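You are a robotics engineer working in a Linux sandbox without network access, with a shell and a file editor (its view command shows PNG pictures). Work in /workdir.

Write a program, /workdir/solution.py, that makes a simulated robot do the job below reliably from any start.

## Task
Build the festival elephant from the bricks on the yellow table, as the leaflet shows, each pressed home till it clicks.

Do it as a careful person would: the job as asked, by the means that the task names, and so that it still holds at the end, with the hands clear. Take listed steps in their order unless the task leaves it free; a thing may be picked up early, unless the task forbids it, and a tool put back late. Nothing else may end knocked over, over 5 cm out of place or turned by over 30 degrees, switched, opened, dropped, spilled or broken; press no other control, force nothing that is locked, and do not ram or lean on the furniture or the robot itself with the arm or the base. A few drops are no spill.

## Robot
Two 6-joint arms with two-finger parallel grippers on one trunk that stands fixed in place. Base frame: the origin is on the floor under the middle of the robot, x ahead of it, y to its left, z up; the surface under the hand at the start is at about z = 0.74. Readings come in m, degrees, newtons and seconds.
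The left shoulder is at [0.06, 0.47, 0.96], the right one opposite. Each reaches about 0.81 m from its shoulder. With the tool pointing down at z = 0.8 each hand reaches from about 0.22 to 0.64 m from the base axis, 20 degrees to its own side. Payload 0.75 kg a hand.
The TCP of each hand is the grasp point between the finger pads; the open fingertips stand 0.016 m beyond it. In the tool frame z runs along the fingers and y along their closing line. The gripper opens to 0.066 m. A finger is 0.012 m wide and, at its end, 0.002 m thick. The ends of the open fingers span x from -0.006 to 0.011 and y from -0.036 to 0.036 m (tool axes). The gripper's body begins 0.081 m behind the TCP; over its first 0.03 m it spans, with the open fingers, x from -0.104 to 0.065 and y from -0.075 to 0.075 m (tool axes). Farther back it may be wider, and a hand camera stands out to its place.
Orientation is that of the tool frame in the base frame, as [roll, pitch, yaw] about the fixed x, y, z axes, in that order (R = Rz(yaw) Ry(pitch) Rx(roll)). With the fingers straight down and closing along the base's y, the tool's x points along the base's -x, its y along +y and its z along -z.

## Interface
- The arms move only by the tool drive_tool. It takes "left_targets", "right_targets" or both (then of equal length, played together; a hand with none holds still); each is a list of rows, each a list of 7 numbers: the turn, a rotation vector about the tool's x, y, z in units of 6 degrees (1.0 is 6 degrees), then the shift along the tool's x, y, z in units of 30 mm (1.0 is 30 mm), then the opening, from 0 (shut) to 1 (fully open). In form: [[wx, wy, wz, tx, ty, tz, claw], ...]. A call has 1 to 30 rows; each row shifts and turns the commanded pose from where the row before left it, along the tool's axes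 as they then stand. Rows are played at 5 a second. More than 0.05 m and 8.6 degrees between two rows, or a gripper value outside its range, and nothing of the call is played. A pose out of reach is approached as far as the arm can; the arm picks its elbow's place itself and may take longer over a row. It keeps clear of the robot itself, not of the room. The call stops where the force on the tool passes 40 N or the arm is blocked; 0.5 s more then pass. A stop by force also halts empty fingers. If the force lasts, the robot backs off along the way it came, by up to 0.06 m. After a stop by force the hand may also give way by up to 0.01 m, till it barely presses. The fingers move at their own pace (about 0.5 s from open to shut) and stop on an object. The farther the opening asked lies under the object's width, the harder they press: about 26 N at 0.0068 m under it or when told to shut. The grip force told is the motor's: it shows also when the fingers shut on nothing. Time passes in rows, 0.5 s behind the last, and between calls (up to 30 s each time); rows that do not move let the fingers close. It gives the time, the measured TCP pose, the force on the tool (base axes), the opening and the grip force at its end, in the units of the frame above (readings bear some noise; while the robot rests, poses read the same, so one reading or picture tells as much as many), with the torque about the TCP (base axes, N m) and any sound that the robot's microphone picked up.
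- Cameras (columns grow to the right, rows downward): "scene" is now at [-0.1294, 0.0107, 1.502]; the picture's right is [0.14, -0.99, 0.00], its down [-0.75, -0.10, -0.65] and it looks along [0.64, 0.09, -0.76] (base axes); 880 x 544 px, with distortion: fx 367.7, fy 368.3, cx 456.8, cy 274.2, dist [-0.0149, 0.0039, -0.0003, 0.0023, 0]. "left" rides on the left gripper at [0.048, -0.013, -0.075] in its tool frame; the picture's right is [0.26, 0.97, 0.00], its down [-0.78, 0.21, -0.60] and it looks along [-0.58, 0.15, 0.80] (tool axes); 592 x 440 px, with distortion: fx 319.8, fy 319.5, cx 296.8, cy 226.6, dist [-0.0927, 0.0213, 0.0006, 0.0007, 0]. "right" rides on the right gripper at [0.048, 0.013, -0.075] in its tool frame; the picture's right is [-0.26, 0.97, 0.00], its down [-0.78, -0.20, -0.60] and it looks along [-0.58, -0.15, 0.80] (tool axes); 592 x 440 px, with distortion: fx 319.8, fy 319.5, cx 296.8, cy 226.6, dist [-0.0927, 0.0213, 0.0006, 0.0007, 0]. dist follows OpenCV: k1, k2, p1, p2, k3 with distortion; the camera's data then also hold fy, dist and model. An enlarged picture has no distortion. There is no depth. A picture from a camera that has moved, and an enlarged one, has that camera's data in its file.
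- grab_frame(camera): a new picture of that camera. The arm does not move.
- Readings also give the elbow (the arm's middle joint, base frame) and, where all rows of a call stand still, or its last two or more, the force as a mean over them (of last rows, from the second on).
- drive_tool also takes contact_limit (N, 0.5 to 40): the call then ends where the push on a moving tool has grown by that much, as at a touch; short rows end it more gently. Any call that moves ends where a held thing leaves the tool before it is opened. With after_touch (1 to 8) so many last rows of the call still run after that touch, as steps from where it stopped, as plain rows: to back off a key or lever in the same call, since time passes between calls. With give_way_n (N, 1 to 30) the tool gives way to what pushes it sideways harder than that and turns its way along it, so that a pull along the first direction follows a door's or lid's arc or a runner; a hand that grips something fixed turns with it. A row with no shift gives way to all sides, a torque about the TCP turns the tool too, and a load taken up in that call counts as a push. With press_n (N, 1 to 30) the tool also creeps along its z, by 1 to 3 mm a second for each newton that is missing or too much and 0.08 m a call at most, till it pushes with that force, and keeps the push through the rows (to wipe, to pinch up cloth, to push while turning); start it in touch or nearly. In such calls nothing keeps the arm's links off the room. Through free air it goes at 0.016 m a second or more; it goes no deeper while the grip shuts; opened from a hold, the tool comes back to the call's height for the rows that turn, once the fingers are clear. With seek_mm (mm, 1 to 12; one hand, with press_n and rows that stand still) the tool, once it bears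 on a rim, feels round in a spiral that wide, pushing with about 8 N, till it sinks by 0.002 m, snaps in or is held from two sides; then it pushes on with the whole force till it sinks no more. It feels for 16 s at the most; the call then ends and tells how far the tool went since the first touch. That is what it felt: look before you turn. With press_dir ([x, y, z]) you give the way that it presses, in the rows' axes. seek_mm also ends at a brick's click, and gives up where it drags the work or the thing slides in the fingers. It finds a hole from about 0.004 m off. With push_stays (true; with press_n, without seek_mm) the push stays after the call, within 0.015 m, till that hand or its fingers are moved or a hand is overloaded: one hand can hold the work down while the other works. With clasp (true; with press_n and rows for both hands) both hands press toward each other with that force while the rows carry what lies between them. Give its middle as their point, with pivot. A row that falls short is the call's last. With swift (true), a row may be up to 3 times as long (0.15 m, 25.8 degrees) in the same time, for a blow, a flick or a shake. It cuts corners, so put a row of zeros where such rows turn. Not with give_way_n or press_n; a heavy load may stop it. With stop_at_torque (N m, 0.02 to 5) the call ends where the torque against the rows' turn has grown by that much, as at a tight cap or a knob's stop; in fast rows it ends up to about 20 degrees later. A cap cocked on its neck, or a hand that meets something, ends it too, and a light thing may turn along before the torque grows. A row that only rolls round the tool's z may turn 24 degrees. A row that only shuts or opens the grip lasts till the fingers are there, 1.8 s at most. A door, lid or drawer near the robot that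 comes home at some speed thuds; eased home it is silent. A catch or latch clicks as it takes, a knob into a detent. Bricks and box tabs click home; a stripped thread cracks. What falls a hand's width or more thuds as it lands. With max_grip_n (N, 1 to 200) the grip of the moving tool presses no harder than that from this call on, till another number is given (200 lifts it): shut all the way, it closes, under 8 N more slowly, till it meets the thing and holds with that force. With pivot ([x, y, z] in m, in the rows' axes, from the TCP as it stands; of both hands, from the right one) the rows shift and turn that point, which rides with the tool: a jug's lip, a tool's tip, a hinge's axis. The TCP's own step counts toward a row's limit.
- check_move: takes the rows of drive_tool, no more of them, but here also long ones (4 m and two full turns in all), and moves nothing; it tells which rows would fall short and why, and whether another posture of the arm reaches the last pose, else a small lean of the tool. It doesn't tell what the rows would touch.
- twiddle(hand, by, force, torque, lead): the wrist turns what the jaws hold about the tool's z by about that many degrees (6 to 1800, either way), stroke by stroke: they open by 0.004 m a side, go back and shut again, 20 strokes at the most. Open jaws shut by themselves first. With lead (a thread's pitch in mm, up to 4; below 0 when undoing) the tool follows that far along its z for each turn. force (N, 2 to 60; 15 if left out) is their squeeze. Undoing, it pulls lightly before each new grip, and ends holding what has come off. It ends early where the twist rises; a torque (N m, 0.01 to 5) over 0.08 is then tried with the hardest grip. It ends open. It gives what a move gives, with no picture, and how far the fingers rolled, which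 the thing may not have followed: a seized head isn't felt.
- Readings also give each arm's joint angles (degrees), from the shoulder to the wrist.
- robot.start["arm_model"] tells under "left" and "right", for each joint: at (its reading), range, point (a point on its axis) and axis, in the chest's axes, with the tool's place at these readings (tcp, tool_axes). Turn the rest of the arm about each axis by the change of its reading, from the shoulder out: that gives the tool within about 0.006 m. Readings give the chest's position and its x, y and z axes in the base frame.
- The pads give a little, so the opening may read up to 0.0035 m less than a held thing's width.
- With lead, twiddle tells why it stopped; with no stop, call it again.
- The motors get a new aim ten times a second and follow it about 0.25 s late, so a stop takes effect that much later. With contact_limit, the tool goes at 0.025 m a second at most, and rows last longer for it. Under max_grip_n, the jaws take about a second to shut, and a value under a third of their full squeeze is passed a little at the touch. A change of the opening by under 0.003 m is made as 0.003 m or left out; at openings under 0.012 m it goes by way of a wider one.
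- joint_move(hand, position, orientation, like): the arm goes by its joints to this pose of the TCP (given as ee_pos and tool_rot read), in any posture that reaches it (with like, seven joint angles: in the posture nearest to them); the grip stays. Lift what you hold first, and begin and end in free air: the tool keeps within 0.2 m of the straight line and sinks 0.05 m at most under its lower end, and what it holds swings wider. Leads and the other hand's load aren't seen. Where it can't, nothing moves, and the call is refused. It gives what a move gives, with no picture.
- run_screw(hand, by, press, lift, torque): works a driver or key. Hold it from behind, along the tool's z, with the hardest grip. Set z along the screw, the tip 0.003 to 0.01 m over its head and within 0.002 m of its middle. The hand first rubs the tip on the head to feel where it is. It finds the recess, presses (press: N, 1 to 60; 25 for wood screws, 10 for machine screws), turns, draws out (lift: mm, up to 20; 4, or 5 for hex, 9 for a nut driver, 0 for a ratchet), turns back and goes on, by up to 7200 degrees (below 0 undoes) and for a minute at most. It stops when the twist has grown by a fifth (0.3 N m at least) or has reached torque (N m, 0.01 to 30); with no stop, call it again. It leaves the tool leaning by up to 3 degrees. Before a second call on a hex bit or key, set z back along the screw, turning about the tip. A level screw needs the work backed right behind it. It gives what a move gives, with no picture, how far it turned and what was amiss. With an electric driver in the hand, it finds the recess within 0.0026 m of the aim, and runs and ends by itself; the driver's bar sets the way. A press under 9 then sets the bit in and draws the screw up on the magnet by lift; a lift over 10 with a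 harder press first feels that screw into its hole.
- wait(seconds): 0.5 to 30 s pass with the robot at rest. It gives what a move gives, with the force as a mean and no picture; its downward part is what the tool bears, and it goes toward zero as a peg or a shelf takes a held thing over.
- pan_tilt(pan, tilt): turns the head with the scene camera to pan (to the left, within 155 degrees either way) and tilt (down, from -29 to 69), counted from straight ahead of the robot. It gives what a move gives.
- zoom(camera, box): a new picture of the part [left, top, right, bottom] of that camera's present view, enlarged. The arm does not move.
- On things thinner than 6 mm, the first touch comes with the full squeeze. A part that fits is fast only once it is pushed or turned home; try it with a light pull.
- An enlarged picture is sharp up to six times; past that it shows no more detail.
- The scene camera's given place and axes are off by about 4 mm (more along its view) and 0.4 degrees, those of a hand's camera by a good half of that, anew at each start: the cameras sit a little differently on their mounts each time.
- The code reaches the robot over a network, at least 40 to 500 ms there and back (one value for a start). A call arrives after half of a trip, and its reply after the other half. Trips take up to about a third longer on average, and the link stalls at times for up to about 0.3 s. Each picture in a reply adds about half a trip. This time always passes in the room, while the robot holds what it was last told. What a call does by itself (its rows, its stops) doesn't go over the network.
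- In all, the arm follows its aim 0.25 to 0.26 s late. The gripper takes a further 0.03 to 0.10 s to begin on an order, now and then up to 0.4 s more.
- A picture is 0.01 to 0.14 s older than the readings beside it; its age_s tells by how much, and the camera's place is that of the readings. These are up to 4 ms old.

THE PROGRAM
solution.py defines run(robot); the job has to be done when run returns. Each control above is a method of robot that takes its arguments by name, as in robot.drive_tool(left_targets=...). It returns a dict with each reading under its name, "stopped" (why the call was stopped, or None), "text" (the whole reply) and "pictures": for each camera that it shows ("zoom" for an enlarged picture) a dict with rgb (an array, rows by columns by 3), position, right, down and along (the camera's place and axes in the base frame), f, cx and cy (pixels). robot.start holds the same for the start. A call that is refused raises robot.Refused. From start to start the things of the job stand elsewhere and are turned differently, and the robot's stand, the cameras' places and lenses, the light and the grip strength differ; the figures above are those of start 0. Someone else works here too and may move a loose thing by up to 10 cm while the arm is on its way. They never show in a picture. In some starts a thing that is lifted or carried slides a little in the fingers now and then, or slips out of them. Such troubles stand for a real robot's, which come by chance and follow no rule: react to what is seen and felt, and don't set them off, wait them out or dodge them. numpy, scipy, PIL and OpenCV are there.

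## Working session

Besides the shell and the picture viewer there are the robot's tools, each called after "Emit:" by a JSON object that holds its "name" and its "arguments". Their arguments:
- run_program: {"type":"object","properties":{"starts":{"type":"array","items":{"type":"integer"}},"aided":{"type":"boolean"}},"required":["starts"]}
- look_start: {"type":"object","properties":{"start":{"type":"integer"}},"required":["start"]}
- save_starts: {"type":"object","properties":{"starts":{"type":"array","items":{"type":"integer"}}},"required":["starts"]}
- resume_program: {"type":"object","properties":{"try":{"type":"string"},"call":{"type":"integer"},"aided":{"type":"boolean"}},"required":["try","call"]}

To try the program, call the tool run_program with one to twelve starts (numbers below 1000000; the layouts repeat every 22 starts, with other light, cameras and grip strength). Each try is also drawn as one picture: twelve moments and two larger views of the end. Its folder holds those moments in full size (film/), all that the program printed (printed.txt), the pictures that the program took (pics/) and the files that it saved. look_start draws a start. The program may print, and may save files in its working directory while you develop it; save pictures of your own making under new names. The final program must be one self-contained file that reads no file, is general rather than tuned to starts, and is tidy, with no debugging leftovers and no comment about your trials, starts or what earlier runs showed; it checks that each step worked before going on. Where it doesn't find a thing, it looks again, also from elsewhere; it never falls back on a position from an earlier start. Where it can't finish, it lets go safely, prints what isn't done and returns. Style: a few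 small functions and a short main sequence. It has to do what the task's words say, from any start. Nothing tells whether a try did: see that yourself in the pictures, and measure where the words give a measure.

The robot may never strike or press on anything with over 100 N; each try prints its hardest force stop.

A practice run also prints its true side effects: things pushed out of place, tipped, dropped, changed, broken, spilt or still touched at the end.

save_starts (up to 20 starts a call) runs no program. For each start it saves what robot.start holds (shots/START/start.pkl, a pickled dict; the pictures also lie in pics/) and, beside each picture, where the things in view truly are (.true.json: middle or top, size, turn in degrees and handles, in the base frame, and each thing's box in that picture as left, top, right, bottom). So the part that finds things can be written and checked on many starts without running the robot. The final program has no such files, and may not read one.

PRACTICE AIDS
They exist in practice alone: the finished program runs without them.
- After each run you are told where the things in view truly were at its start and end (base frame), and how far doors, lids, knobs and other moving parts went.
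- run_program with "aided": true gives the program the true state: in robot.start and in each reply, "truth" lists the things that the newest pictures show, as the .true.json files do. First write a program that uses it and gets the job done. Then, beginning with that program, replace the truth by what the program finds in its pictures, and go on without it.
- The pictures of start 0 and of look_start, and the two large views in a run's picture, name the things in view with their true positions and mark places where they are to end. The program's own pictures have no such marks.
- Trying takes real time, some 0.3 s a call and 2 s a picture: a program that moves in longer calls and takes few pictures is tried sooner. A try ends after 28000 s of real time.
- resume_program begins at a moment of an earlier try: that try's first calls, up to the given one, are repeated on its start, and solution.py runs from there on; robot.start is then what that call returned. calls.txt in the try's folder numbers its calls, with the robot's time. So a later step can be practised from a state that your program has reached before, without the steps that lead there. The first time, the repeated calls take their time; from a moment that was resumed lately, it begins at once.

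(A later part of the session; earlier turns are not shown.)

```bash
cd /workdir && cat build.sh; wc -l dev/*.py; cat dev/act.py
```

```text
#!/bin/bash
cd /workdir/dev
if [ "$1" = final ]; then cat head.py see.py survey.py arms.py plan.py act.py | grep -v '#DBG$' > ../solution.py
else cat head.py dbg2.py see.py survey.py arms.py plan.py act.py $1 > ../solution.py; fi
python -c "import ast;ast.parse(open('/workdir/solution.py').read())"
    29 dev/_extra.py
   464 dev/act.py
    70 dev/arm.py
   144 dev/arm2.py
   277 dev/arms.py
    37 dev/base0.py
    10 dev/dbg.py
    22 dev/dbg2.py
    28 dev/e1.py
    15 dev/e10.py
    27 dev/e11.py
    24 dev/e2.py
    41 dev/e3.py
    19 dev/e3lib.py
    20 dev/e4.py
    28 dev/e5.py
    15 dev/e6.py
    46 dev/e60.py
     9 dev/e61.py
    77 dev/e62.py
    31 dev/e63.py
    23 dev/e64.py
    11 dev/e7.py
    17 dev/e70.py
    15 dev/e71.py
    76 dev/e72.py
     4 dev/e73.py
    61 dev/e74.py
    30 dev/e75.py
     3 dev/e76.py
    16 dev/e77.py
    23 dev/e8.py
    12 dev/e9.py
     4 dev/ed.py
   214 dev/head.py
    22 dev/kin.py
   182 dev/plan.py
    14 dev/plot.py
     7 dev/probe_listen.py
    14 dev/probe_pairs.py
     5 dev/probe_truth.py
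    12 dev/r1.py
    27 dev/r10.py
     8 dev/r11.py
    24 dev/r12.py
    12 dev/r13.py
     4 dev/r14.py
     4 dev/r15.py
    28 dev/r16.py
    26 dev/r17.py
    19 dev/r18.py
    17 dev/r19.py
     3 dev/r2.py
    27 dev/r20.py
    27 dev/r21.py
    18 dev/r22.py
    17 dev/r3.py
    18 dev/r4.py
    10 dev/r5.py
     8 dev/r6.py
    58 dev/r7.py
     1 dev/r7a.py
    13 dev/r8.py
    14 dev/r8x.py
    18 dev/r9.py
    23 dev/replay.py
   251 dev/see.py
    73 dev/sim.py
    55 dev/sim2.py
  1149 dev/sol_v1_debug.py
   296 dev/survey.py
    25 dev/t1.py
    23 dev/t10.py
    21 dev/t11.py
    18 dev/t12.py
    14 dev/t13.py
    18 dev/t14.py
    16 dev/t15.py
    17 dev/t2.py
    40 dev/t20.py
     8 dev/t21.py
    12 dev/t22.py
    33 dev/t23.py
    30 dev/t3.py
    13 dev/t30.py
    12 dev/t31.py
     6 dev/t4.py
    12 dev/t40.py
    20 dev/t41.py
     9 dev/t42.py
     6 dev/t43.py
    18 dev/t44.py
    22 dev/t45.py
    12 dev/t46.py
     9 dev/t47.py
     8 dev/t5.py
    20 dev/t50.py
    23 dev/t51.py
    13 dev/t52.py
    19 dev/t53.py
     9 dev/t54.py
    15 dev/t55.py
    25 dev/t56.py
    32 dev/t57.py
    15 dev/t58.py
    14 dev/t59.py
    22 dev/t6.py
    11 dev/t60.py
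    16 dev/t61.py
    12 dev/t62.py
    31 dev/t63.py
    33 dev/t64.py
     8 dev/t65.py
     6 dev/t66.py
    20 dev/t7.py
    15 dev/t70.py
    14 dev/t71.py
    10 dev/t72.py
     3 dev/t73.py
     7 dev/t74.py
    19 dev/t8.py
    25 dev/t80.py
    15 dev/t81.py
    17 dev/t82.py
    24 dev/t83.py
    20 dev/t84.py
    17 dev/t85.py
    13 dev/t86.py
     8 dev/t87.py
    13 dev/t88.py
     8 dev/t89.py
    14 dev/t9.py
     2 dev/t90.py
     5 dev/t91.py
    40 dev/t92.py
    36 dev/t93.py
    21 dev/t94.py
     8 dev/t95.py
     9 dev/t96.py
    28 dev/util.py
   259 dev/vis.py
    46 dev/vis0.py
   213 dev/vis1.py
  6121 total


# ---------------------------------------------------------------- handling

HOVER = 0.0068  # of a brick's underside over its seat, just clear of the studs
SEATED = 0.0037  # below this height the studs have entered it
HOME = 0.0025  # a click that is heard above this height comes from another brick


def sight(table, arm, model, guess, reach, verify=False):
    """The pose of a thing near the guess, as the hand's camera sees it. With verify, look-alikes are ruled out."""
    view, part = arm.look(), model.main
    view.blockers += [] if model is table.stage else table.walls(table.plate)
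    fit = locate(view, model, guess, reach)
    if fit.quality < 0.62: dump('sight', view, guess, model.main.name)  #DBG
    log('sight', model.main.name, round(fit.quality, 2), tw(gapT(guess, fit.pose)))  #DBG
    if verify and (other := rival(view, part, fit.pose, table.needed(), 0.6)).lead > 6:
        table.proven.append(Brick(other.part, guess @ other.offset))
        raise Setback(f'the {other.part.name} was not made out rightly from afar')
    if verify and other.lead > -12: log('   rival', other.part.name, round(other.lead))  #DBG
    if fit.quality < (0.55 if model.upright else 0.35):
        raise Setback(f'the {part.name} is not where it was seen')
    return fit.pose


def view_from(table, arm, model, pose, T):
    """Bring the empty hand down from above to about the pose T, and find the thing that the survey saw at this pose."""
    T, safe = arm.chain.within(T @ turn(0, max(0, -15 - tilt_of(T)), 0), 0.565), table.summit(0.06)
    arm.command(arm.chain.joints(raised(T, max(0.0, safe - T[2, 3]))))
    if T[2, 3] < safe - 0.003:
        arm.glide(T)
    seen = sight(table, arm, model, pose, 0.035, verify=not table.over_plate(pose[:3, 3]))
    return arm.calibrate(seen, pose, table.doubt)


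class Load:
    """A brick that is picked up, and how it sits in the fingers."""

    def __init__(self, table, brick, grasp):
        self.table, self.arm, self.part, self.grasp = table, grasp.arm, brick.part, grasp
        arm, hold, model = grasp.arm, grasp.hold, brick.part.model
        B = view_from(table, arm, model, brick.pose, backed(brick.pose @ hold, 0.07))
        arm.opening = grasp.width + SPARE
        arm.glide(backed(B @ hold, 0.032))
        B = self.straddle(arm.calibrate(sight(table, arm, model, B, 0.02), brick.pose, table.doubt))
        arm.grip(0)
        if abs(arm.width - grasp.width + 0.001) > 0.004:
            raise Setback(f'the fingers missed the {self.part.name}')
        self.held, self.origin = inv(arm.pose) @ B, brick.pose
        self.held[1, 3] = np.clip(self.held[1, 3], -0.0015, 0.0015)  # the fingers centre it
        log('gripped', arm.width, tw(gapT(brick.pose, B)))  #DBG

    def straddle(self, B):
        """Bring the open fingers down round the brick at B; returns its pose as last seen."""
        arm, hold, lead = self.arm, self.grasp.hold, np.array([0, 0, -0.0012])
        for _ in range(5):
            off = twist(inv(B @ hold) @ arm.pose)[3:]
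            log('off', tw(inv(B @ hold) @ arm.pose))  #DBG
            if (abs(off + (0, 0, 0.0006)) < (0.0025, 0.003, 0.0023)).all():
                break
            if off[2] > -0.006:
                lead = np.clip(lead - 0.7 * off, -0.004, 0.004)
            elif abs(off[1]) > 0.004:
                arm.move(backed(B @ hold, 0.028))
            arm.move(B @ hold @ frame(lead))
            B = sight(self.table, arm, self.part.model, B, 0.02)
        return B

    def find(self, view):
        """Measure the brick in the fingers, where it may have slid."""
        if not self.holds():
            raise Setback(f'the {self.part.name} slipped out')
        guess, model = self.arm.pose @ self.held, self.part.model
        fit = track(view, model, guess, 0.004, NEAR)
        if fit.quality < 0.66:
            tips = self.arm.pose @ flat(0, 0, 0.012)
            slid = [tips @ turn(0, a, 0) @ flat(0, 0, z) @ inv(tips) @ guess for a in range(-24, 25, 8) for z in (0, 0.004)]
            fit = best([fit] + [track(view, model, T, 0.01, 2 * NEAR, 1, 0.001) for T in slid])
        self.q = fit.quality  #DBG
        if fit.quality < 0.5:
            dump('held', view, guess, self.part.name)  #DBG
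            raise Setback(f'the {self.part.name} cannot be made out in the fingers')
        self.held = inv(self.arm.pose) @ fit.pose
        view.blockers.append(hull(carry(fit.pose, self.part.envelope * 1.06)))

    def holds(self):
        return self.arm.opening == 0 and self.arm.width > self.grasp.width - 0.006

    def carry_over(self, B):
        """Bring the brick to this pose, as low as what lies on the way allows."""
        T = B @ inv(self.held)
        track = np.array([self.arm.chain.forward(q)[:2, 3] for q in self.arm.path(self.arm.q, self.arm.chain.joints(T))])
        passes = norm(track - self.table.plate[:2, 3], axis=1).min() < 0.2
        hang = max(P[2, 3] - carry(P @ self.held, self.part.envelope)[:, 2].min() for P in (T, self.arm.pose))
        self.arm.cross(T, (self.table.summit(0.02) if passes else TABLE + 0.044) + hang)

    def lay(self, place):
        arm = self.arm
        self.carry_over(raised(place, 0.025))
        if self.part.model.upright:
            self.find(arm.look())
        T = place @ inv(self.held)
        arm.move(raised(T, 0.006))
        arm.move(raised(T, -0.003))
        log('laid', tw(inv(T) @ arm.pose), arm.force)  #DBG
        self.release()

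    def release(self):
        self.arm.let_go(self.grasp.width)
        self.arm.glide(backed(self.arm.pose, 0.035))
        self.arm.grip(OPEN)


class Fitting:
    """Sets a held brick on its seat and presses it in."""

    def __init__(self, load, step, seat):
        self.load, self.arm, self.seat, self.aside = load, load.arm, seat, step.away * 0.007
        self.stage, self.plate, self.quality = load.table.stage, load.table.plate, 1.0
        self.found_seated = apart(load.origin, self.plate @ seat)[0] < 0.008
        self.down = TABLE  # the tool's height with the brick home
        self.arm.forget_sounds()

    def tool(self, lift, aside=0.0, shift=(0, 0)):
        return self.plate @ flat(aside + shift[0], shift[1], lift) @ self.seat @ inv(self.load.held)

    def look(self, *guesses):
        """Measure the brick and the plate in one picture; returns the offsets."""
        view = self.arm.look()
        self.load.find(view)
        fit = best(track(view, self.stage, T, 0.005, LOOSE) for T in (self.plate, *guesses))
        if fit.quality < self.quality - 0.04:
            fit = best([fit, locate(view, self.stage, self.plate, 0.025)])
        shift, angle = apart(fit.pose @ self.seat, self.plate @ self.seat)
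        if fit.quality < 0.56 or (shift > 0.009 or angle > 3) and not guesses:
            log('plate', round(fit.quality, 2), tw(gapT(self.plate, fit.pose)))  #DBG
            dump('plate', view, self.plate, self.load.table.built)  #DBG
            raise Setback('the plate is not where it was seen')
        log('first', tw(gapT(self.plate @ self.seat, fit.pose @ self.seat))) if self.quality == 1 else 0  #DBG
        self.quality, self.plate = fit
        log('  q %.2f %.2f' % (self.load.q, fit.quality), tw(inv(self.plate @ self.seat) @ self.arm.pose @ self.load.held), 'H', tw(self.load.grasp.hold @ self.load.held), 'F', self.arm.force)  #DBG
        return self.offsets()

    def offsets(self):
        """How far the brick's studs are from their places, along the plate's axes."""
        studs = self.load.part.studs * (1, 1, 0)
        return carry(inv(self.plate) @ self.arm.pose @ self.load.held, studs) - carry(self.seat, studs)

    def height(self):
        return self.offsets()[:, 2].mean()

    def entered(self):
        """Whether the studs have entered the brick."""
        miss, slant = norm(self.offsets()[:, :2], axis=1).max(), apart(self.tool(0), self.arm.pose)[1]
        return self.height() <= SEATED and slant < 4 and miss < (0.002 if self.height() < 0.003 else 0.0008)

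    def line_up(self, shift):
        """Hover right over the studs; tells whether that was reached, or the brick is found to stick on them."""
        for k in range(6):
            back, plate = self.plate[:3, 0] * self.aside + (0, 0, 0.008), self.plate
            self.arm.approach(self.tool(HOVER, 0, shift), back, 0.9 if k == 0 else 0.6)
            off = self.look()
            if self.entered():  # the plate may hang on it
                self.plate = raised(self.plate, min(0, ((plate - self.plate) @ self.seat)[2, 3]))
                return True
            miss = norm(off[:, :2] - shift, axis=1).max()
            if miss < 0.0005 + 0.00008 * k and off[:, 2].min() > 0.0048 and self.height() < 0.0085:
                return True
        return False

    def on_studs(self, force):
        """Whether the pushed brick stands on the studs. A picture would swallow a click, so it has to be at rest first."""
        if self.height() > 0.002:
            self.arm.listen()
        if self.height() <= 0.002 or self.clicked():
            return False
        miss = norm(self.look()[:, :2], axis=1).max()
        return not self.entered() and (force > 10 or miss > 0.0008)

    def press(self):
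        """Lower the brick and push; tells whether it went on its seat. If not, it is lifted off again."""
        self.arm.move(raised(self.arm.pose, min(0, 0.002 - self.height())))
        self.down = self.arm.pose[2, 3] - self.height()
        log('lowered')  #DBG
        with suppress(Setback):
            if any(map(self.on_studs, self.arm.push(30, self.down + HOME, self.down - 0.0015))):
                self.arm.move(raised(self.arm.pose, 0.01))
                return False
        return True

    def clicked(self):
        return self.arm.clicked(self.down + HOME)

    def set_on(self):
        """Bring the brick on its seat and press it in, as far as the grip bears that."""
        if self.found_seated:
            self.look()
            self.found_seated = self.entered()
        if not self.found_seated:
            self.load.carry_over(raised(self.plate @ self.seat, 0.05))
            self.look()
            self.arm.move(self.tool(0.017, self.aside))
            self.look()
        for k in range(10):
            if apart(self.load.grasp.hold @ self.load.held, np.eye(4))[1] > 12 or self.load.held[2, 3] > 0.031:
                raise Setback(f'the {self.load.part.name} has slid too far in the fingers')
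            shift = 0.0005 * (k > 1) * np.array([np.cos(2.4 * k), np.sin(2.4 * k)])
            if (self.entered() or self.line_up(shift)) and self.press():
                return
        raise Setback(f'the {self.load.part.name} does not go on its studs')

    def check_seat(self, height):
        """See that the brick, which has been let go, sits on its seat and at most this high."""
        view, part = self.arm.look(), self.load.part
        fit = track(view, part.model, self.plate @ self.seat, 0.005, 2 * NEAR)
        view.blockers.append(hull(carry(fit.pose, part.envelope * 1.06)))
        self.plate = track(view, self.stage, self.plate, 0.005, LOOSE).pose
        off = (inv(self.plate @ self.seat) @ fit.pose)[:3, 3]
        log('seat', round(fit.quality, 2), tw(inv(self.plate @ self.seat) @ fit.pose))  #DBG
        if fit.quality < 0.55 or norm(off[:2]) > 0.004 or off[2] > height:
            raise Setback(f'the {part.name} is not on its seat')

    def thumb(self):
        """Press the brick home with the fingertips on its studs, which bear more than the grip."""
        arm, part = self.arm, self.load.part
        lengthwise = abs(self.seat[0, 0]) * part.half[0] > 0.02  # a brick that lies across is levered off at its ends
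        arm.forget_sounds()
        log('THUMB', part.name)  #DBG
        for dx in (0, PITCH, -PITCH) if lengthwise else (0, 0):
            self.check_seat(STUD)
            T = self.plate @ self.seat @ frame(part.studs.mean(0) + (dx, 0, 0.018), self.load.grasp.hold[:3, :3])
            arm.grip(0.014)
            arm.move(raised(T, 0.012))
            arm.move(T)
            with suppress(Setback):
                for _ in arm.push(35):
                    if arm.pose[2, 3] < T[2, 3] - 0.01:
                        break
            arm.move(raised(T, 0.03))
            arm.grip(OPEN)
            if arm.clicked():
                return
        self.check_seat(HOME)
        print(f'The click of the {part.name} is not certain, but it is down on its seat and was pressed as hard as is safe.')


def put_on(table, step, brick, grasp, seat):
    load = Load(table, brick, grasp)
    fitting = Fitting(load, step, seat)
    try:
        fitting.set_on()
    except Setback:
        if fitting.found_seated or load.arm.click < np.inf:
            load.release()
        elif load.holds():
            load.lay(load.origin)
        raise
    load.release()
    if not fitting.clicked():
        fitting.thumb()


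def check_plate(table, arm):
    """Look along the plate with the empty hand, to see that it is still in its place."""
    options = [frame((*table.plate[:2, 3], max(table.summit(0.06), 0.84))) @ turn(0, 0, bearing(table.plate[:, 0]) + yaw)
               @ DOWN @ flat(0.05, 0, 0) for yaw in (0, 180)]
    if apart(view_from(table, arm, table.stage, table.plate, arm.chain.easiest(options)), table.plate)[0] > 0.008:
        raise Setback('the plate has moved')


def draw(table, model, pose, tug):
    """Set the fingertips on a thing, or round it, and draw it along the table."""
    arm, hold = tug.arm, tug.hold
    pose = view_from(table, arm, model, pose, raised(backed(pose @ hold, 0.06), 0.025))
    T, arm.opening = pose @ hold, tug.opening
    arm.glide(raised(T, 0.035))
    arm.move(raised(T, 0.008))
    arm.move(T)
    log('set', tw(gapT(T, arm.pose)), arm.force)  #DBG
    arm.look() if EXTRA else 0  #DBG
    if tug.shut:
        arm.grip(0)
        log('shut', arm.width)  #DBG
        arm.look() if EXTRA else 0  #DBG
    arm.glide(*[frame(tug.shift * t) @ T for t in np.linspace(0, 1, int(norm(tug.shift) / 0.03) + 2)[1:]])
    log('slid', tw(gapT(frame(tug.shift) @ T, arm.pose)), arm.force)  #DBG
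    arm.look() if EXTRA else 0  #DBG
    arm.grip(tug.opening)
    arm.glide(raised(arm.pose, 0.05))
    arm.grip(OPEN)


# ---------------------------------------------------------------- the job

def relay(table, brick, arms, builder, merit, avoid=False):
    """Lay the brick on a place of merit; tells whether a way was found."""
    way = relay_way(table, brick, arms, builder, merit, avoid)
    if way:
        log('RELAY', brick.part.name, brick.pose[:2, 3], 'roll %d' % apart(way[0].roll, np.eye(4))[1], way[0].arm.hand, 't%d' % round(tilt_of(way[0].hold)), way[1][:2, 3])  #DBG
        Load(table, brick, way[0]).lay(way[1])
    return bool(way)


def loosen(table, brick, arms, builder, avoid=False, depth=2):
    """Draw a brick that can't be lifted to a better place, or clear the way for that; tells whether a way was found."""
    way = not grasps(table, brick, arms) and tug_way(table, brick, arms)
    if not way:
        return False
    tug, lane = way
    if blocking := table.bricks_on(lane, brick):
        if depth and clear_away(table, blocking, arms, builder, lane | avoid, depth - 1):
            return True
        if not table.doubt:  # else the neighbours are nudged aside
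            return False
    log('TUG', brick.part.name, brick.pose[:2, 3], tug.arm.hand, 't%d' % round(tilt_of(tug.hold)), 'yaw %d' % bearing(tug.hold[:, 0]), tug.shut, tug.shift[:2])  #DBG
    draw(table, brick.part.model, brick.pose, tug)
    return True


def clear_away(table, bricks, arms, builder, lane, depth=2):
    """One move that gets one of these bricks out of the lane; tells whether a way was found."""
    bricks = sorted(bricks, key=lambda b: min(span(arm, b.pose[:3, 3]) for arm in arms))

    def merit(P):
        return 0.3 * (abs(span(builder, P) - 0.39) > 0.14)

    return (any(relay(table, b, arms, builder, merit, grown(lane, 0.015)) for b in bricks)
            or any(loosen(table, b, arms, builder, lane, depth) for b in bricks))


def bring_plate(table, arms):
    """One move that gets the plate to a place that is handy for one arm."""
    for arm, shift, lane in plate_ways(table, arms)[:30]:
        hold, blocking = plate_touch(table, arm, shift), table.bricks_on(lane)
        if hold is not None and not blocking:
            log('PLATE', arm.hand, table.plate[:2, 3], 't%d' % round(tilt_of(hold)), shift[:2])  #DBG
            return draw(table, table.stage, table.plate, Tug(arm, hold, OPEN, False, shift))
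        if hold is not None and clear_away(table, blocking, arms, arm, lane):
            return
    raise Setback('the plate cannot be brought within reach')


def bring_brick(table, arms, wanted, builder):
    """One move that gets one of these bricks nearer to being taken by the builder."""
    wanted = sorted(wanted, key=lambda b: span(builder, b.pose[:3, 3]))
    shared = np.maximum(*(span(arm, GRID) for arm in arms)) < 0.62

    def merit(P):
        return np.where(abs(span(builder, P) - 0.41) < 0.135, 0, np.inf)

    if not (any(relay(table, b, arms, builder, merit) for b in wanted)
            or any(loosen(table, b, arms, builder) for b in wanted)
            or clear_away(table, table.bricks_on(shared, wanted[0]), arms, builder, shared)):
        raise Setback(f'no way is found to take the {wanted[0].part.name}')


def look_over(robot, arms, built, doubt=0, proven=()):
    """Survey the table from the head, with the arms out of the way."""
    for arm in arms:
        arm.park()
    table = Survey(overview(robot), built, doubt, proven)
    log('SURVEY', built, 'plate q %.2f' % table.fit.quality, table.plate[:2, 3], len(table.bricks), [(b.part.name, b.part.rest[:3, 2].round(), tw(b.pose)) for b in table.bricks if b.part.form == 'tumbled' or b.pose[2, 3] != TABLE], 'unknown', [GRID[u].mean(0)[:2] for u in table.unknown])  #DBG
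    return table


def lookouts(table, arms):
    """Arms and poses that show the top of the work, what the head can't make out, and what is behind platform and work."""
    spots, (x, y) = [GRID[blob].mean(0) for blob in table.unknown], table.plate[:2, 3]
    arm, lean = arms[int(y < 0)], RANDOM.uniform(-22, 22, 2) * (table.doubt > 1)
    eye = raised(table.plate, max(table.summit(0) - TABLE, 0.07)) @ turn(*lean, 0) @ flat(0, 0, 0.15)
    yield arm, arm.chain.easiest([eye @ turn(0, 0, yaw) @ DOWN @ turn(0, 13, 0) @ frame(-arm.mount[:3, 3]) for yaw in (90, -90)])
    views = [(*P[:2], bearing(P - arms[int(P[1] < 0)].chain.shoulder)) for P in spots]
    views += [(0.22, side * out, side * 165) for out in (0.06, 0.33) for side in (1, -1)]
    views += [(x + 0.06, y - 0.03 * np.sign(y), 100 * np.sign(y))]
    views += [(0.28, side * out, side * 95) for out in (0.02, 0.25) for side in (1, -1)]
    for x, y, yaw in views:
        arm, whim = arms[int(y < 0)], RANDOM.uniform(-1, 1, 3) * min(table.doubt, 2)
        T = flat(x + 0.01 * whim[0], y + 0.02 * whim[1], 0.95, yaw - 15 * abs(whim[2]) * np.sign(y)) @ DOWN
        if arm.chain.stretch(T) < 0.76:
            yield arm, arm.chain.within(T, 0.57)


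def look_for(table, arms, part):
    """The bricks to deal with next: fallen ones, else those of this part. Where the head shows none, the hands search."""
    for arm, T in lookouts(table, arms):
        if part not in table.missing() or not table.doubt and any(b.part is part for b in table.bricks):
            break
        for each in arms:
            each.park()
        arm.command(arm.chain.joints(T))
        table.add(Survey(arm.look(), table.built, 0, table.proven, table).bricks)
        log('SWEEP', arm.hand, T[:2, 3], [(b.part.name, b.pose[:3, 3]) for b in table.bricks if b.part.upright is part])  #DBG
        arm.park()
    fallen = [b for b in table.bricks if b.part.form == 'tumbled' or table.over_plate(b.pose[:3, 3]) or b.pose[2, 2] < 0.99]
    if found := fallen or [b for b in table.bricks if b.part is part]:
        return found
    raise Setback(f'the {part.name} is not to be seen')


def advance(table, arms):
    """Do the next thing that is needed; tells whether that put a brick on."""
    step = LEAFLET[table.built]
    seat = (table.plate @ step.slot)[:3, 3]
    builder, other = sorted(arms, key=lambda arm: span(arm, seat))
    suits = handy(table.plate[:3, 3], builder, other, 0.04)
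    if not (suits or table.built and 0.28 < span(builder, seat) < 0.55 and seat[0] > 0.27):
        bring_plate(table, arms)
        return False
    wanted = look_for(table, arms, step.part)
    if way := direct_way(table, step, wanted, builder):
        if not table.over_plate(way[0].pose[:3, 3]):
            check_plate(table, builder)
        log('PUT', table.built, step.part.name, way[1].arm.hand, way[0].pose[:2, 3])  #DBG
        put_on(table, step, *way)
    else:
        bring_brick(table, arms, wanted, builder)
    return bool(way)


def recover(arms):
    """Let go and lift the hands off the table."""
    for arm in arms:
        with suppress(Setback, arm.robot.Refused):
            if arm.pose[2, 3] < 0.95:
                arm.let_go(arm.width + 0.001)
                arm.glide(raised(arm.pose, 0.06))
                arm.grip(OPEN)


def build(robot, arms):
    """Work on till all bricks are on or nothing helps any more; returns how many are on."""
    built, setbacks, moves, proven = 0, 0, 0, []
    while built < len(LEAFLET) and setbacks < 14 and moves < 30:
        try:
            if advance(look_over(robot, arms, built, setbacks, proven), arms):
                built, setbacks, moves = built + 1, 0, 0
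            moves += 1
        except Exception as why:
            print(f'Looking again: {why}')
            log('!!', why, '' if isinstance(why, (Setback, robot.Refused)) else __import__('traceback').format_exc())  #DBG
            setbacks += 1
            proven = proven if setbacks % 5 else []  # a hand may be wrong too
            recover(arms)
    return built


def report(robot, arms, built):
    """Take the hands away, compare the work with the leaflet and print what isn't done."""
    faults = [f'the {step.part.name} is not on' for step in LEAFLET[built:]]
    try:
        table = look_over(robot, arms, built)
        log('FINAL', [round(float(quality(table.view, table.stage, table.fit.pose, k)), 2) for k in range(built + 1)])  #DBG
        if table.fit.quality < 0.6:
            faults.append('the model does not look as the leaflet shows')
    except (Setback, robot.Refused) as why:
        faults.append(f'the last check, as {why}')
    print('Not done: ' + '; '.join(faults) if faults else 'The elephant is built.')


def run(robot):
    robot = Spy(robot)  #DBG
    arms = [Arm(robot, hand) for hand in ('left', 'right')]
    robot.pan_tilt(pan=0, tilt=52)
    report(robot, arms, build(robot, arms))
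```

```bash
cd /workdir && cat dev/arms.py
```

```text
# ---------------------------------------------------------------- arms

DOWN = frame(R=np.diag([-1.0, 1.0, -1.0]))
OPEN = 0.066
JOINTS, SIX = [0, 1, 3, 4, 5, 6], np.arange(6)
# Degrees by which each joint comes to rest above its command, after turning down and after turning up.
LAG = np.array([[0.12, 1.9, 0.9, 0.2, 0.1, 0.2], [-0.12, 0.25, 0.0, -0.2, -0.1, -0.2]])
NOISE = np.array([0.012, 0.012, 0.015, 0.003, 0.003, 0.002])  # of a sighting against the survey
STIFFNESS = np.array([1.05, 4.6, 4.0, 0.7, 1.7, 0.7])  # N m per degree
# The outline of an open fingertip as the hand's camera sees it, in the tool's frame.
FINGERTIP = np.array([(8.3, 44.1, 8.4), (9.1, 32.3, 15.0), (-1.0, 32.5, 15.4), (-9.0, 34.3, -11.3)]) / 1000


class Chain:
    """The kinematics of one arm, in degrees and in the base frame. Its bias: six joint offsets (radians) and a shift."""

    def __init__(self, start, hand):
        m = start['arm_model'][hand]
        chest = frame(start['chest position'], np.array(start['chest axes']).T)
        self.at, self.range = np.array(m['at'])[JOINTS], np.array(m['range'])[JOINTS]
        self.points = carry(chest, np.array(m['point'])[JOINTS])
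        self.axes = np.array(m['axis'])[JOINTS] @ chest[:3, :3].T
        self.axes /= norm(self.axes, axis=1, keepdims=True)
        self.tool = chest @ frame(m['tcp'], Rot.from_matrix(np.array(m['tool_axes']).T).as_matrix())
        self.wrist, self.bias = carry(inv(self.tool), self.points[4]), np.zeros(9)

    @property
    def shoulder(self):
        return self.points[1] + self.bias[6:]

    def links(self, q):
        T, angles = [frame(self.bias[6:])], np.radians(q - self.at) + self.bias[:6]
        for p, R in zip(self.points, Rot.from_rotvec(self.axes * angles[:, None]).as_matrix()):
            T.append(T[-1] @ frame(p - R @ p, R))
        return np.array(T[1:])

    def forward(self, q):
        return self.links(q)[-1] @ self.tool

    def jacobian(self, q):
        """The tool's turn and shift for a radian of each joint."""
        L = self.links(q)
        axes = np.einsum('nij,nj->ni', L[:, :3, :3], self.axes)
        points = np.einsum('nij,nj->ni', L[:, :3, :3], self.points) + L[:, :3, 3]
        return np.c_[axes, np.cross(axes, (L[-1] @ self.tool)[:3, 3] - points)].T

    def stretch(self, T):
        return norm(carry(T, self.wrist) - self.shoulder)

    def within(self, T, stretch):
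        out = carry(T, self.wrist) - self.shoulder
        return frame(out * min(0, stretch / norm(out) - 1)) @ T

    def joints(self, T, q=None):
        """The joint angles for the pose, or for one as near to it as the arm's length allows."""
        T = self.within(T, 0.595)
        if q is None:
            out = carry(T, self.wrist) - self.shoulder
            q = np.array([-bearing(out), 25, 60, 0, 70, wrap(bearing(T[:, 1]) - 90 - bearing(out))])
        for _ in range(30):
            step = np.degrees(np.linalg.lstsq(self.jacobian(q), gap(self.forward(q), T), rcond=1e-3)[0])
            q = q + step * min(1, 20 / (abs(step).max() + 1e-9))
            if abs(step).max() < 1e-3:
                break
        return np.r_[q[:5], wrap(q[5])]

    def easiest(self, poses):
        return min(poses, key=lambda T: abs(self.joints(T)[5]))

    def reaches(self, T, stretch=0.572, bend=15):
        """Whether the pose is reached with at most this stretch of the arm and at least this bend of the wrist."""
        if not 0.2 < self.stretch(T) < stretch:
            return False
        q = self.joints(T)
        return (abs(q - self.range.mean(1)) < np.ptp(self.range, axis=1) / 2 - (5, 1.5, 5, 100, 5, 15)).all() and q[4] > bend


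def finger_solids(tool, width):
    return [hull(carry(tool, np.vstack([box((-0.008, 0.008), (width / 2 - 0.001, width / 2 + 0.004), (0.018,)),
                                        box((-0.024, 0.024), (width / 2 - 0.001, width / 2 + 0.036), (-0.062,))]) * (1, s, 1)))
            for s in (-1, 1)]


def fingertip_shift(view):
    """By how much the open fingertips seem shifted in a view that is given in the tool's frame."""
    edges = np.vstack([np.linspace(a, b, 9) * (1, s, 1) for s in (-1, 1) for a, b in zip(FINGERTIP, FINGERTIP[1:])])
    steep, shift = norm(np.gradient(view.log, axis=(0, 1)), axis=(0, 3)) ** 0.5, np.zeros(3)
    for reach, blur in ((0.009, 1.5), (0.001, 0.5)):
        shifts = shift + box(*[np.linspace(-reach, reach, 19)] * 3)
        uv = view.project(edges + shifts[:, None]).astype(np.float32)
        shift = shifts[cv2.remap(cv2.GaussianBlur(steep, (0, 0), blur), uv, None, cv2.INTER_LINEAR).sum(1).argmax()]
    return shift


def hand_points(width):
    """Points on the fingers and points on the rest of the hand, in the tool's frame."""
    fingers = [box(np.array([-1, 0, 1]) * (0.006 + 0.018 * t), np.array([-1, 1]) * (width / 2 + 0.002 + 0.021 * t),
                   (0.018 - 0.068 * t,)) for t in np.linspace(0, 1.3, 12)]
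    body = [box((-0.025, 0.025), np.linspace(-0.076, 0.076, 7), (-0.077, -0.1)),
            box((0.04, 0.062), (-0.025, 0, 0.025), (-0.065, -0.085)),
            box((-0.108, -0.085, -0.06), (-0.022, 0, 0.022), (-0.087, -0.11)),
            box((-0.035, 0.035), (-0.03, 0, 0.03), (-0.13, -0.16, -0.2))]
    return np.vstack(fingers), np.vstack(body)


def clearance(tool, width, solids):
    """How far the hand stays from the solids, less an allowance for its wobble. Its body has to keep off the table."""
    fingers, body = hand_points(width)
    P = np.vstack([fingers, body])
    if carry(tool, body)[:, 2].min() < TABLE + 0.01:
        return -0.01
    return (solids.distance(carry(tool, P)) - 0.06 * norm(P, axis=1)).min()


def told_pose(reply, hand):
    return frame(reply[hand + '_ee_pos'], Rot.from_euler('xyz', reply[hand + '_tool_rot'], degrees=True).as_matrix())


class Arm:
    """One arm. The robot reads and is commanded by the chain of its motors; the true chain is learned from pictures."""

    def __init__(self, robot, hand):
        self.robot, self.hand, self.motors, self.chain = robot, hand, Chain(robot.start, hand), Chain(robot.start, hand)
        self.opening, self.lag = OPEN, LAG.copy()
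        self.forget_sounds()
        usual = self.motors.joints(flat(0.42, self.motors.shoulder[1] / 2, 0.8) @ DOWN)
        self.equations = [np.c_[np.diag(1 / np.radians([3, 2, 2, 6, 3, 3])), np.zeros((6, 4))],
                          np.c_[self.motors.jacobian(usual)[3:], np.eye(3), np.zeros(3)] / 0.008]
        self.read(robot.start)
        pic, to_tool = robot.start['pictures'][hand], inv(told_pose(robot.start, hand))
        self.aim, self.mount = self.q, to_tool @ camera(pic)
        self.remount = frame(-fingertip_shift(View(pic, (), to_tool)))  # takes the camera to its true place
        log('MOUNT', hand, self.remount[:3, 3] * 1000)  #DBG

    def forget_sounds(self):
        self.click, self.popped = np.inf, 0  # the tool's height at a brick's click, and how many have sprung up again

    def clicked(self, high=np.inf):
        """Whether a brick has clicked with the tool under this height, and each that popped has clicked again."""
        return self.click < high and not self.popped

    def read(self, reply):
        h = self.hand
        self.q = self.motors.joints(told_pose(reply, h), np.array(reply[h + '_joint angles'])[JOINTS])
        self.width, self.force = reply[h + '_width'], np.array(reply[h + '_force'])
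        heard = str(reply.get('heard'))
        self.popped += heard.count('pop') - heard.count('click')
        if self.popped < 0:
            self.click, self.popped = self.pose[2, 3], 0
        if reply['stopped']:
            self.aim = self.q
            raise Setback(f"the {h} hand was stopped: {reply['stopped']}")

    @property
    def pose(self):
        return self.chain.forward(self.q)

    def calibrate(self, seen, known, doubt):
        """Learn from where a thing is seen and where it is known to be; returns the seen pose, corrected.

        The thing may have been moved, so a wide gap is only believed when it shows again after a new survey."""
        if norm((seen - known)[:3, 3]) > 0.013 + 0.008 * doubt:
            raise Setback('a thing seems to have moved')
        J, relative = self.chain.jacobian(self.q), inv(self.pose) @ seen
        A = np.c_[np.r_[J[:3], J[3:] + np.cross(J[:3].T, (seen - self.pose)[:3, 3]).T], np.eye(6)[:, 3:]]
        self.equations.append(np.c_[A, gap(seen, known) + A @ self.chain.bias] / NOISE[:, None])
        E = np.vstack(self.equations)
        weight = np.ones(len(E))
        for _ in range(6):
            self.chain.bias = np.linalg.solve(E[:, :9].T * weight @ E[:, :9], E[:, :9].T * weight @ E[:, 9])
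            weight[9:] = 1 / (1 + (E[9:, :9] @ self.chain.bias - E[9:, 9]) ** 2 / 4)
        log('  bias', np.degrees(self.chain.bias[:6]).round(1), (self.chain.bias[6:] * 1000).round(1)) if len(self.equations) % 6 == 3 else 0  #DBG
        return self.pose @ relative

    def drive(self, rows, **how):
        rows = [[float(v) for v in row] + [float(self.opening / OPEN)] for row in rows]
        self.read(self.robot.drive_tool(**{self.hand + '_targets': rows}, **how))

    def command(self, q):
        q = np.clip(q, *(self.motors.range + (0.5, -0.5)).T)
        T = self.motors.forward(q)
        reply = self.robot.joint_move(hand=self.hand, position=T[:3, 3].tolist(), like=np.insert(q, 2, 0).tolist(),
                                      orientation=Rot.from_matrix(T[:3, :3]).as_euler('xyz', degrees=True).tolist())
        self.aim = q
        self.read(reply)

    def step(self, goal, gain=0.0):
        """A short move to these joint angles. Each joint is led by its lag, which is learned with this gain."""
        moves, way = abs(goal - self.q) > 0.04, (goal > self.q).astype(int)
        self.command(np.where(moves, goal - self.lag[way, SIX], self.aim))
        self.lag[way, SIX] += gain * moves * np.clip(self.q - goal, -0.7, 0.7)

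    def move(self, T):
        self.step(self.chain.joints(T, self.q))

    def approach(self, T, back, gain):
        """Come to the pose from one that is shifted by back, with every joint turning, which repeats most closely."""
        goal = self.chain.joints(T, self.q)
        off = self.chain.joints(frame(back) @ T, goal) - goal
        off = np.where(abs(off) > 0.02, np.sign(off), -1) * np.maximum(abs(off), (0.35, 0.4, 0.4, 0.5, 0.4, 0.5))
        self.command(goal + off - self.lag[(off > 0).astype(int), SIX])
        self.step(goal, gain)

    def path(self, a, b):
        """Joint angles from a to b, bent so that the tool's height changes evenly."""
        A, B = self.chain.forward(a), self.chain.forward(b)
        n = int(max(apart(A, B)[0] / 0.025, abs(b - a).max() / 6, apart(A, B)[1] / 6, (A - B)[2, 3] / 0.013)) + 1
        for t in np.arange(1, n + 1) / n:
            q = a + t * (b - a)
            T = self.chain.forward(q)
            yield self.chain.joints(raised(T, A[2, 3] + t * (B - A)[2, 3] - T[2, 3]), q)

    def glide(self, *poses):
        """A long move through these poses."""
        rows, q, aim = [], self.q, self.aim
        for T in poses:
            for goal in self.path(q, self.chain.joints(T)):
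                ahead = np.where(abs(goal - q) > 0.04, goal - LAG[(goal > q).astype(int), SIX], aim)
                shift, angle = apart(self.motors.forward(aim), self.motors.forward(ahead))
                n = int(max(shift / 0.046, angle / 8)) + 1
                steps = [self.motors.forward(aim + (ahead - aim) * i / n) for i in range(n + 1)]
                rows += [twist(inv(A) @ B) / np.repeat([np.radians(6), 0.03], 3) for A, B in zip(steps, steps[1:])]
                q, aim = goal, ahead
        for i in range(0, len(rows), 30):
            self.drive(rows[i:i + 30])
        self.aim = aim

    def cross(self, T, height):
        """Rise to this height of the tool, go over to the pose and come down on it."""
        self.glide(*[raised(P, max(0, height - P[2, 3])) for P in (self.pose, T)], T)

    def push(self, most, high=np.inf, low=TABLE):
        """Press down harder and harder, up to the most force, and yield after each rise.

        It ends early at a click with the tool under high, and when it sinks under low, as the grip slides."""
        lead = -self.chain.jacobian(self.q)[5] / STIFFNESS
        rest = np.where([0, 1, 1, 0, 0, 0], self.q - LAG[1], self.aim)
        for force in range(7, 62, 6):
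            self.command(rest + lead * force)
            log('press', force, self.force, '%.1f' % ((self.pose[2, 3] - low) * 1000))  #DBG
            if self.clicked(high) or self.force[2] > (most if self.pose[2, 3] > low else 22):
                break
            yield force
        self.command(self.q - LAG.mean(0))

    def listen(self):
        self.read(self.robot.wait(seconds=1))

    def grip(self, opening):
        self.opening = min(opening, OPEN)
        self.drive([np.zeros(6)] * 2)

    def let_go(self, width):
        """Open a little and back off before opening wider. Fingertips that jam between studs come free as they close."""
        self.grip(width + 0.002)
        self.move(backed(self.pose, 0.008))
        for _ in range(4):
            self.grip(width + SPARE)
            if self.width > self.opening - 0.006:
                break
            log('JAM', self.width)  #DBG
            self.grip(width + 0.0005)

    def park(self):
        q = self.chain.joints(flat(0.30, self.chain.shoulder[1], 1.05) @ DOWN)
        if abs(q - self.q).max() > 5:
            if self.pose[2, 3] < 0.92:
                self.glide(raised(self.pose, 0.94 - self.pose[2, 3]))
            self.command(q)

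    def look(self):
        pic = self.robot.grab_frame(camera=self.hand)['pictures'][self.hand]
        told = camera(pic) @ inv(self.mount)
        self.q = self.motors.joints(told, self.q)
        return View(pic, finger_solids(self.pose, self.width), self.pose @ self.remount @ inv(told))
```

```bash
cd /workdir && cat dev/plan.py dev/dbg2.py
```

```text
# ---------------------------------------------------------------- planning

Grasp = namedtuple('Grasp', 'cost arm hold width roll')  # hold: the tool's pose in the brick's frame
Tug = namedtuple('Tug', 'arm hold opening shut shift')  # shut: whether the fingers close on the thing
TILTS = (0, 10, -10, 20, -20, 30, -30, -37)
SHIFTS = list(product((0, PITCH, -PITCH), (0, 0.006)))  # of a grasp: along the brick, and up to clear the plate
SPARE = 0.016  # by which the fingers stand wider than a brick as they come down


def pinch(part, x, up, yaw, tilt):
    """The tool's pose on a brick, with the fingertips at its walls, tilted about their closing line."""
    height = max(part.top - 0.01, 0.009) + max(up, 0.0035 * abs(np.sin(np.radians(tilt))))
    return flat(x, 0, height, yaw) @ DOWN @ turn(0, tilt, 0) @ flat(0, 0, -0.012)


def tilt_of(T):
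    return np.degrees(np.arcsin(np.clip(T[2, 0], -1, 1)))


def leaning(T):
    """The bearing to which the hand leans; for an upright hand, that of its camera."""
    return bearing(T[:, 0]) + 180 * (tilt_of(T) > 3)


def backed(T, by):
    return T @ flat(0, 0, -by)


def righting(part, hold):
    """How a brick in this hold is to be laid, with the cost: a tumbled one is rolled as far upright as the hand can lean."""
    up = part.rest[:3, 2]
    axis = np.cross(up if up[2] > -0.99 else -hold[:3, 2], (0, 0, 1))
    for angle in range(90, 44 if part.top > 0.03 else 79, -5) if norm(axis) > 0.1 else ():
        roll = turn(*axis / norm(axis) * angle) @ flat(0, 0, -part.top / 2)
        roll = raised(roll, -carry(roll, part.envelope)[:, 2].min())
        if carry(roll @ hold, hand_points(OPEN)[1])[:, 2].min() > 0.012:
            return (90 - angle) / 15, roll
    return 6 * (part.form == 'tumbled'), np.eye(4)


def grasps(table, brick, arms, tilts=TILTS, shifts=SHIFTS):
    """The ways in which the brick can be taken, the easiest first."""
    part, solids, found = brick.part, table.obstacles(brick), []
    for yaw, tilt, (x, up) in product(range(0, 360, 90), tilts + (38, -48) * (part.form == 'tumbled'), shifts):
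        hold, width = pinch(part, x, up, yaw, tilt), 2 * part.half[int(yaw % 180 == 0)]
        on_slope = part.upright.form == 'slope' and abs(part.rest[:3, 0] @ hold[:3, 1]) > 0.5
        if width > 0.04 or on_slope or abs(x) > part.half[0] - 0.007 and x:
            continue
        T, (cost, roll) = brick.pose @ hold, righting(part, hold)
        room = min(clearance(T, width + SPARE, solids), clearance(backed(T, 0.06), OPEN, solids))
        cost += abs(tilt_of(T)) / 40 + abs(x) / 0.03 + up / 0.002 + 100 * max(0, 0.012 - room) + (width < 0.02) / 2
        found += [Grasp(cost + abs(arm.chain.joints(T)[5]) / 400 + table.whim(), arm, hold, width, roll)
                  for arm in arms if room > 0 and arm.chain.reaches(T)]
    return sorted(found, key=lambda grasp: grasp.cost)


def direct_way(table, step, bricks, arm):
    """One of the bricks, a grasp and a pose on the plate with which the step is done in one carry; or None."""
    ways = []
    for brick in (b for b in bricks if b.part is step.part and b.pose[2, 2] > 0.99):
        for grasp, yaw in product(grasps(table, brick, [arm], (0,), [(0, 0.0015)]), range(0, 360, step.part.period)):
            seat = step.slot @ turn(0, 0, yaw)
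            T, (shift, angle) = table.plate @ seat @ grasp.hold, apart(brick.pose, table.plate @ seat)
            if abs((table.plate @ step.slot)[:3, 1] @ T[:3, 1]) > 0.9 and arm.chain.reaches(T, 0.568):
                ways.append((grasp.cost + abs(arm.chain.joints(T)[5]) / 200 + angle * (shift < 0.008), brick, grasp, seat))
    return min(ways, key=lambda way: way[0])[1:] if ways else None


def span(arm, P):
    return norm(P[..., :2] - arm.chain.shoulder[:2], axis=-1)


def well_turned(part, place, builder):
    """Whether the builder can go on from there: with a slope either way round, with a tumbled brick by rolling it."""
    across = abs(np.sin(np.radians(bearing(place[:, 0]) - bearing(place[:3, 3] - builder.chain.shoulder))))
    if part.form == 'tumbled':  # the wrist rolls best to the side
        return place[2, 2] < 0.99 or (across < 0.6 if abs(part.rest[1, 2]) > 0.5 else across > 0.8)
    return part.period < 360 or across > 0.47


def relay_way(table, brick, arms, builder, merit, avoid=False):
    """A grasp and a free place to lay the brick. Merit rates points of the table; it is infinite where they won't do."""
    spacing, solids = table.spacing(brick, avoid), table.obstacles(brick)
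    points, room = GRID[::8, ::8].reshape(-1, 3), spacing[::8, ::8].ravel()
    away = norm(points - brick.pose[:3, 3], axis=1)
    ample = norm(brick.part.half) + (0.11 if brick.part.form == 'tumbled' else 0.035)
    cost = merit(points) + away + 20 * np.maximum(0, ample - room)
    usable = np.isfinite(cost) & (room > brick.part.half.min() + 0.02) & (points[:, 0] > 0.265) & (away > 0.02)
    rim, ways = brick.part.model.points[::4], []
    for grasp in grasps(table, brick, arms)[:24]:
        hold = grasp.roll @ grasp.hold
        near = np.flatnonzero(usable & (span(grasp.arm, points) < 0.57 + 0.2 * norm(hold[:2, 2])))
        for i, yaw in product(near[np.argsort(cost[near])][:150], (0, 30, -30, 60, -60, 90, -90)):
            heading = bearing(points[i] - grasp.arm.chain.shoulder) + yaw
            place = flat(*points[i], heading - leaning(hold) + 180) @ grasp.roll
            T = place @ grasp.hold
            if (well_turned(brick.part, place, builder) and grasp.arm.chain.stretch(T) < 0.572
                    and spacing[cell(carry(place, rim))].min() > 0.022
                    and clearance(T, grasp.width + SPARE, solids) > 0.01 and grasp.arm.chain.reaches(T)):
                ways.append((grasp.cost + cost[i], grasp, place))
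                break
    return min(ways, key=lambda way: way[0])[1:] if ways else None


def sweep(bodies, shift, margin):
    """The cells that these bodies pass over as they slide."""
    return grown(footprint([np.vstack([P, P + shift]) for P in bodies]), margin)


def handy(points, arm, other, slack=0.0):
    """Whether a plate there suits this arm and leaves room for the other to pass bricks over."""
    return ((abs(span(arm, points) - 0.405) < 0.045 + slack) & (span(other, points) > 0.74 - slack)
            & (points[..., 0] > 0.34 - slack))


def plate_ways(table, arms):
    """Arms and shifts that would bring the plate to a handy place, the least work first."""
    here, bodies, ways = table.plate[:3, 3], table.stage.bulk(table.plate)[:1], []
    points = GRID[::10, ::10].reshape(-1, 3)
    for arm, other in (arms, arms[::-1]):
        passes = sum(span(arm, b.pose[:3, 3]) > 0.57 for b in table.bricks)
        shifts = points[handy(points, arm, other)] - here
        for shift in shifts[np.argsort(norm(shifts, axis=1))][:70]:
            lane = sweep(bodies, shift, 0.018)
            if not (footprint([bodies[0] + shift]) & table.large).any() and not any((lane & u).any() for u in table.unknown):
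                ways.append((norm(shift) + 0.06 * len(table.bricks_on(lane)) + 0.03 * passes, arm, shift, lane))
    return [way[1:] for way in sorted(ways, key=lambda way: way[0])]


def plate_touch(table, arm, shift):
    """The tool's pose on the plate, in the plate's frame, with both open fingertips on it; None if there is none."""
    solids, ways = table.obstacles(table.plate), []
    for x, y, yaw, tilt in product((0, 0.04, -0.04), (0, 0.036, -0.036), range(0, 360, 15), (0, -12, -24, -34, -42)):
        hold = flat(x, y, PLATE_H - 0.002, yaw) @ DOWN @ turn(0, tilt, 0) @ flat(0, 0, -0.018)
        T = table.plate @ hold
        if ((abs(carry(hold, box((0,), (-0.034, 0.034), (0.018,)))[:, :2]) < PLATE.half - 0.005).all()
                and arm.chain.stretch(T) < 0.56 and clearance(T, OPEN, solids) > 0.003):
            askew = abs(wrap(bearing(-T[:, 0]) - bearing(T[:3, 3] - arm.chain.shoulder)))
            ways.append((np.hypot(x, y) / 0.02 - tilt / 30 + askew / 90, hold))
    holds = (hold for _, hold in sorted(ways, key=lambda way: way[0]))
    return next((h for h in holds if all(arm.chain.reaches(frame(s) @ table.plate @ h) for s in (0 * shift, shift))), None)


def tug_holds(part):
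    """Holds for drawing a brick along, with their cost: pinched low, even askew, or hooked behind its side or end."""
    fold = 2 if part.half[0] > 0.02 else 4
    for yaw, tilt in product(range(0, 360, 10), (0, -25, -40, -50, 38)):
        tool = DOWN @ turn(0, tilt, 0) @ flat(0, 0, -0.012)
        skew = abs(wrap(yaw * fold)) / fold * (part.form != 'round')
        if skew <= 30:
            for x in np.unique(np.array([-1, 0, 1]) * max(0, part.half[0] - 0.016)):
                cost = skew / 30 + max(-tilt / 50, tilt / 8) + abs(x) / 0.1
                yield cost, flat(x, 0, 0.012, yaw) @ tool, 0.048 + 0.0006 * skew, True
        elif skew >= 60 and tilt <= -40:
            depth = part.half[1] / np.sin(np.radians(skew)) + 0.008
            yield 4.5 - skew / 30, turn(0, 0, yaw) @ flat(depth, 0, 0.02) @ tool, 0.02, False
        if fold == 2 and skew == 0 and tilt <= 0:
            yield 7, turn(0, 0, yaw) @ flat(part.half[0] + 0.012, 0, 0.02) @ tool, 0.012, False


def tug_way(table, brick, arms):
    """For a brick that can't be lifted where it lies: a way to draw it off, and the lane that has to be free for that."""
    solids, spacing, holds, ways = table.obstacles(*table.bricks), table.spacing(brick), [], []
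    for arm, (cost, hold, opening, shut) in product(arms, tug_holds(brick.part)):
        T = brick.pose @ hold
        if arm.chain.reaches(T, 0.588) and clearance(T, opening, solids) > 0:
            holds.append((cost + 40 * max(0, arm.chain.stretch(T) - 0.56) + 3 * table.whim(), arm, hold, opening, shut))
    for cost, arm, hold, opening, shut in sorted(holds, key=lambda h: h[0])[:24]:
        T = brick.pose @ hold
        fingers, body = (carry(T, P) for P in hand_points(opening))
        low = [P[P[:, 2] < TABLE + 0.03] for P in (fingers, body)] + brick.part.model.bulk(brick.pose)
        for yaw, length in product((0, 35, -35, 70, -70) if shut else (0,), (0.035, 0.07, 0.13)):
            shift = turn(0, 0, leaning(T) + yaw)[:3, 0] * length
            end, lane = brick.pose[:3, 3] + shift, sweep([P for P in low if len(P)], shift, 0.005)
            if (end[0] > 0.24 and all(clearance(frame(shift * t) @ T, opening, solids) > 0 for t in (0.5, 1))
                    and arm.chain.reaches(frame(shift) @ T, bend=7 if table.doubt else 15)):
                lack = max(0, span(arm, end) - 0.56) + max(0, 0.05 - spacing[cell(end)]) / 2
                work = 50 * lack + 8 * length + 2.5 * len(table.bricks_on(lane, brick))
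                ways.append((cost + work, Tug(arm, hold, opening, shut, shift), lane))
    return min(ways, key=lambda way: way[0])[1:] if ways else None
import pickle, time
np.set_printoptions(precision=3, suppress=True, linewidth=200)
T0=time.time(); CALLS=[0]
EXTRA=False
def log(*a):
    with open('log.txt','a') as f: print('[%d %ds]'%(CALLS[0],time.time()-T0),*a,file=f)
def tw(T):
    v=twist(T); return '(%s | %s)'%(' '.join('%.1f'%x for x in v[3:]*1000),' '.join('%.1f'%x for x in np.degrees(v[:3])))
class Spy:
    def __init__(self,r): self._r=r; self.start=r.start; self.Refused=r.Refused
    def __getattr__(self,n):
        f=getattr(self._r,n)
        def g(**k):
            CALLS[0]+=1; r=f(**k)
            if r.get('heard'): log('HEARD',r['heard'])
            return r
        return g
def gapT(A,B): return untwist(gap(A,B))
DUMPS=[0]
def dump(kind,view,guess,what):
    DUMPS[0]+=1
    if DUMPS[0]<12: pickle.dump((dict(view.__dict__),guess,what),open('dump_%d_%s.pkl'%(CALLS[0],kind),'wb'))
```

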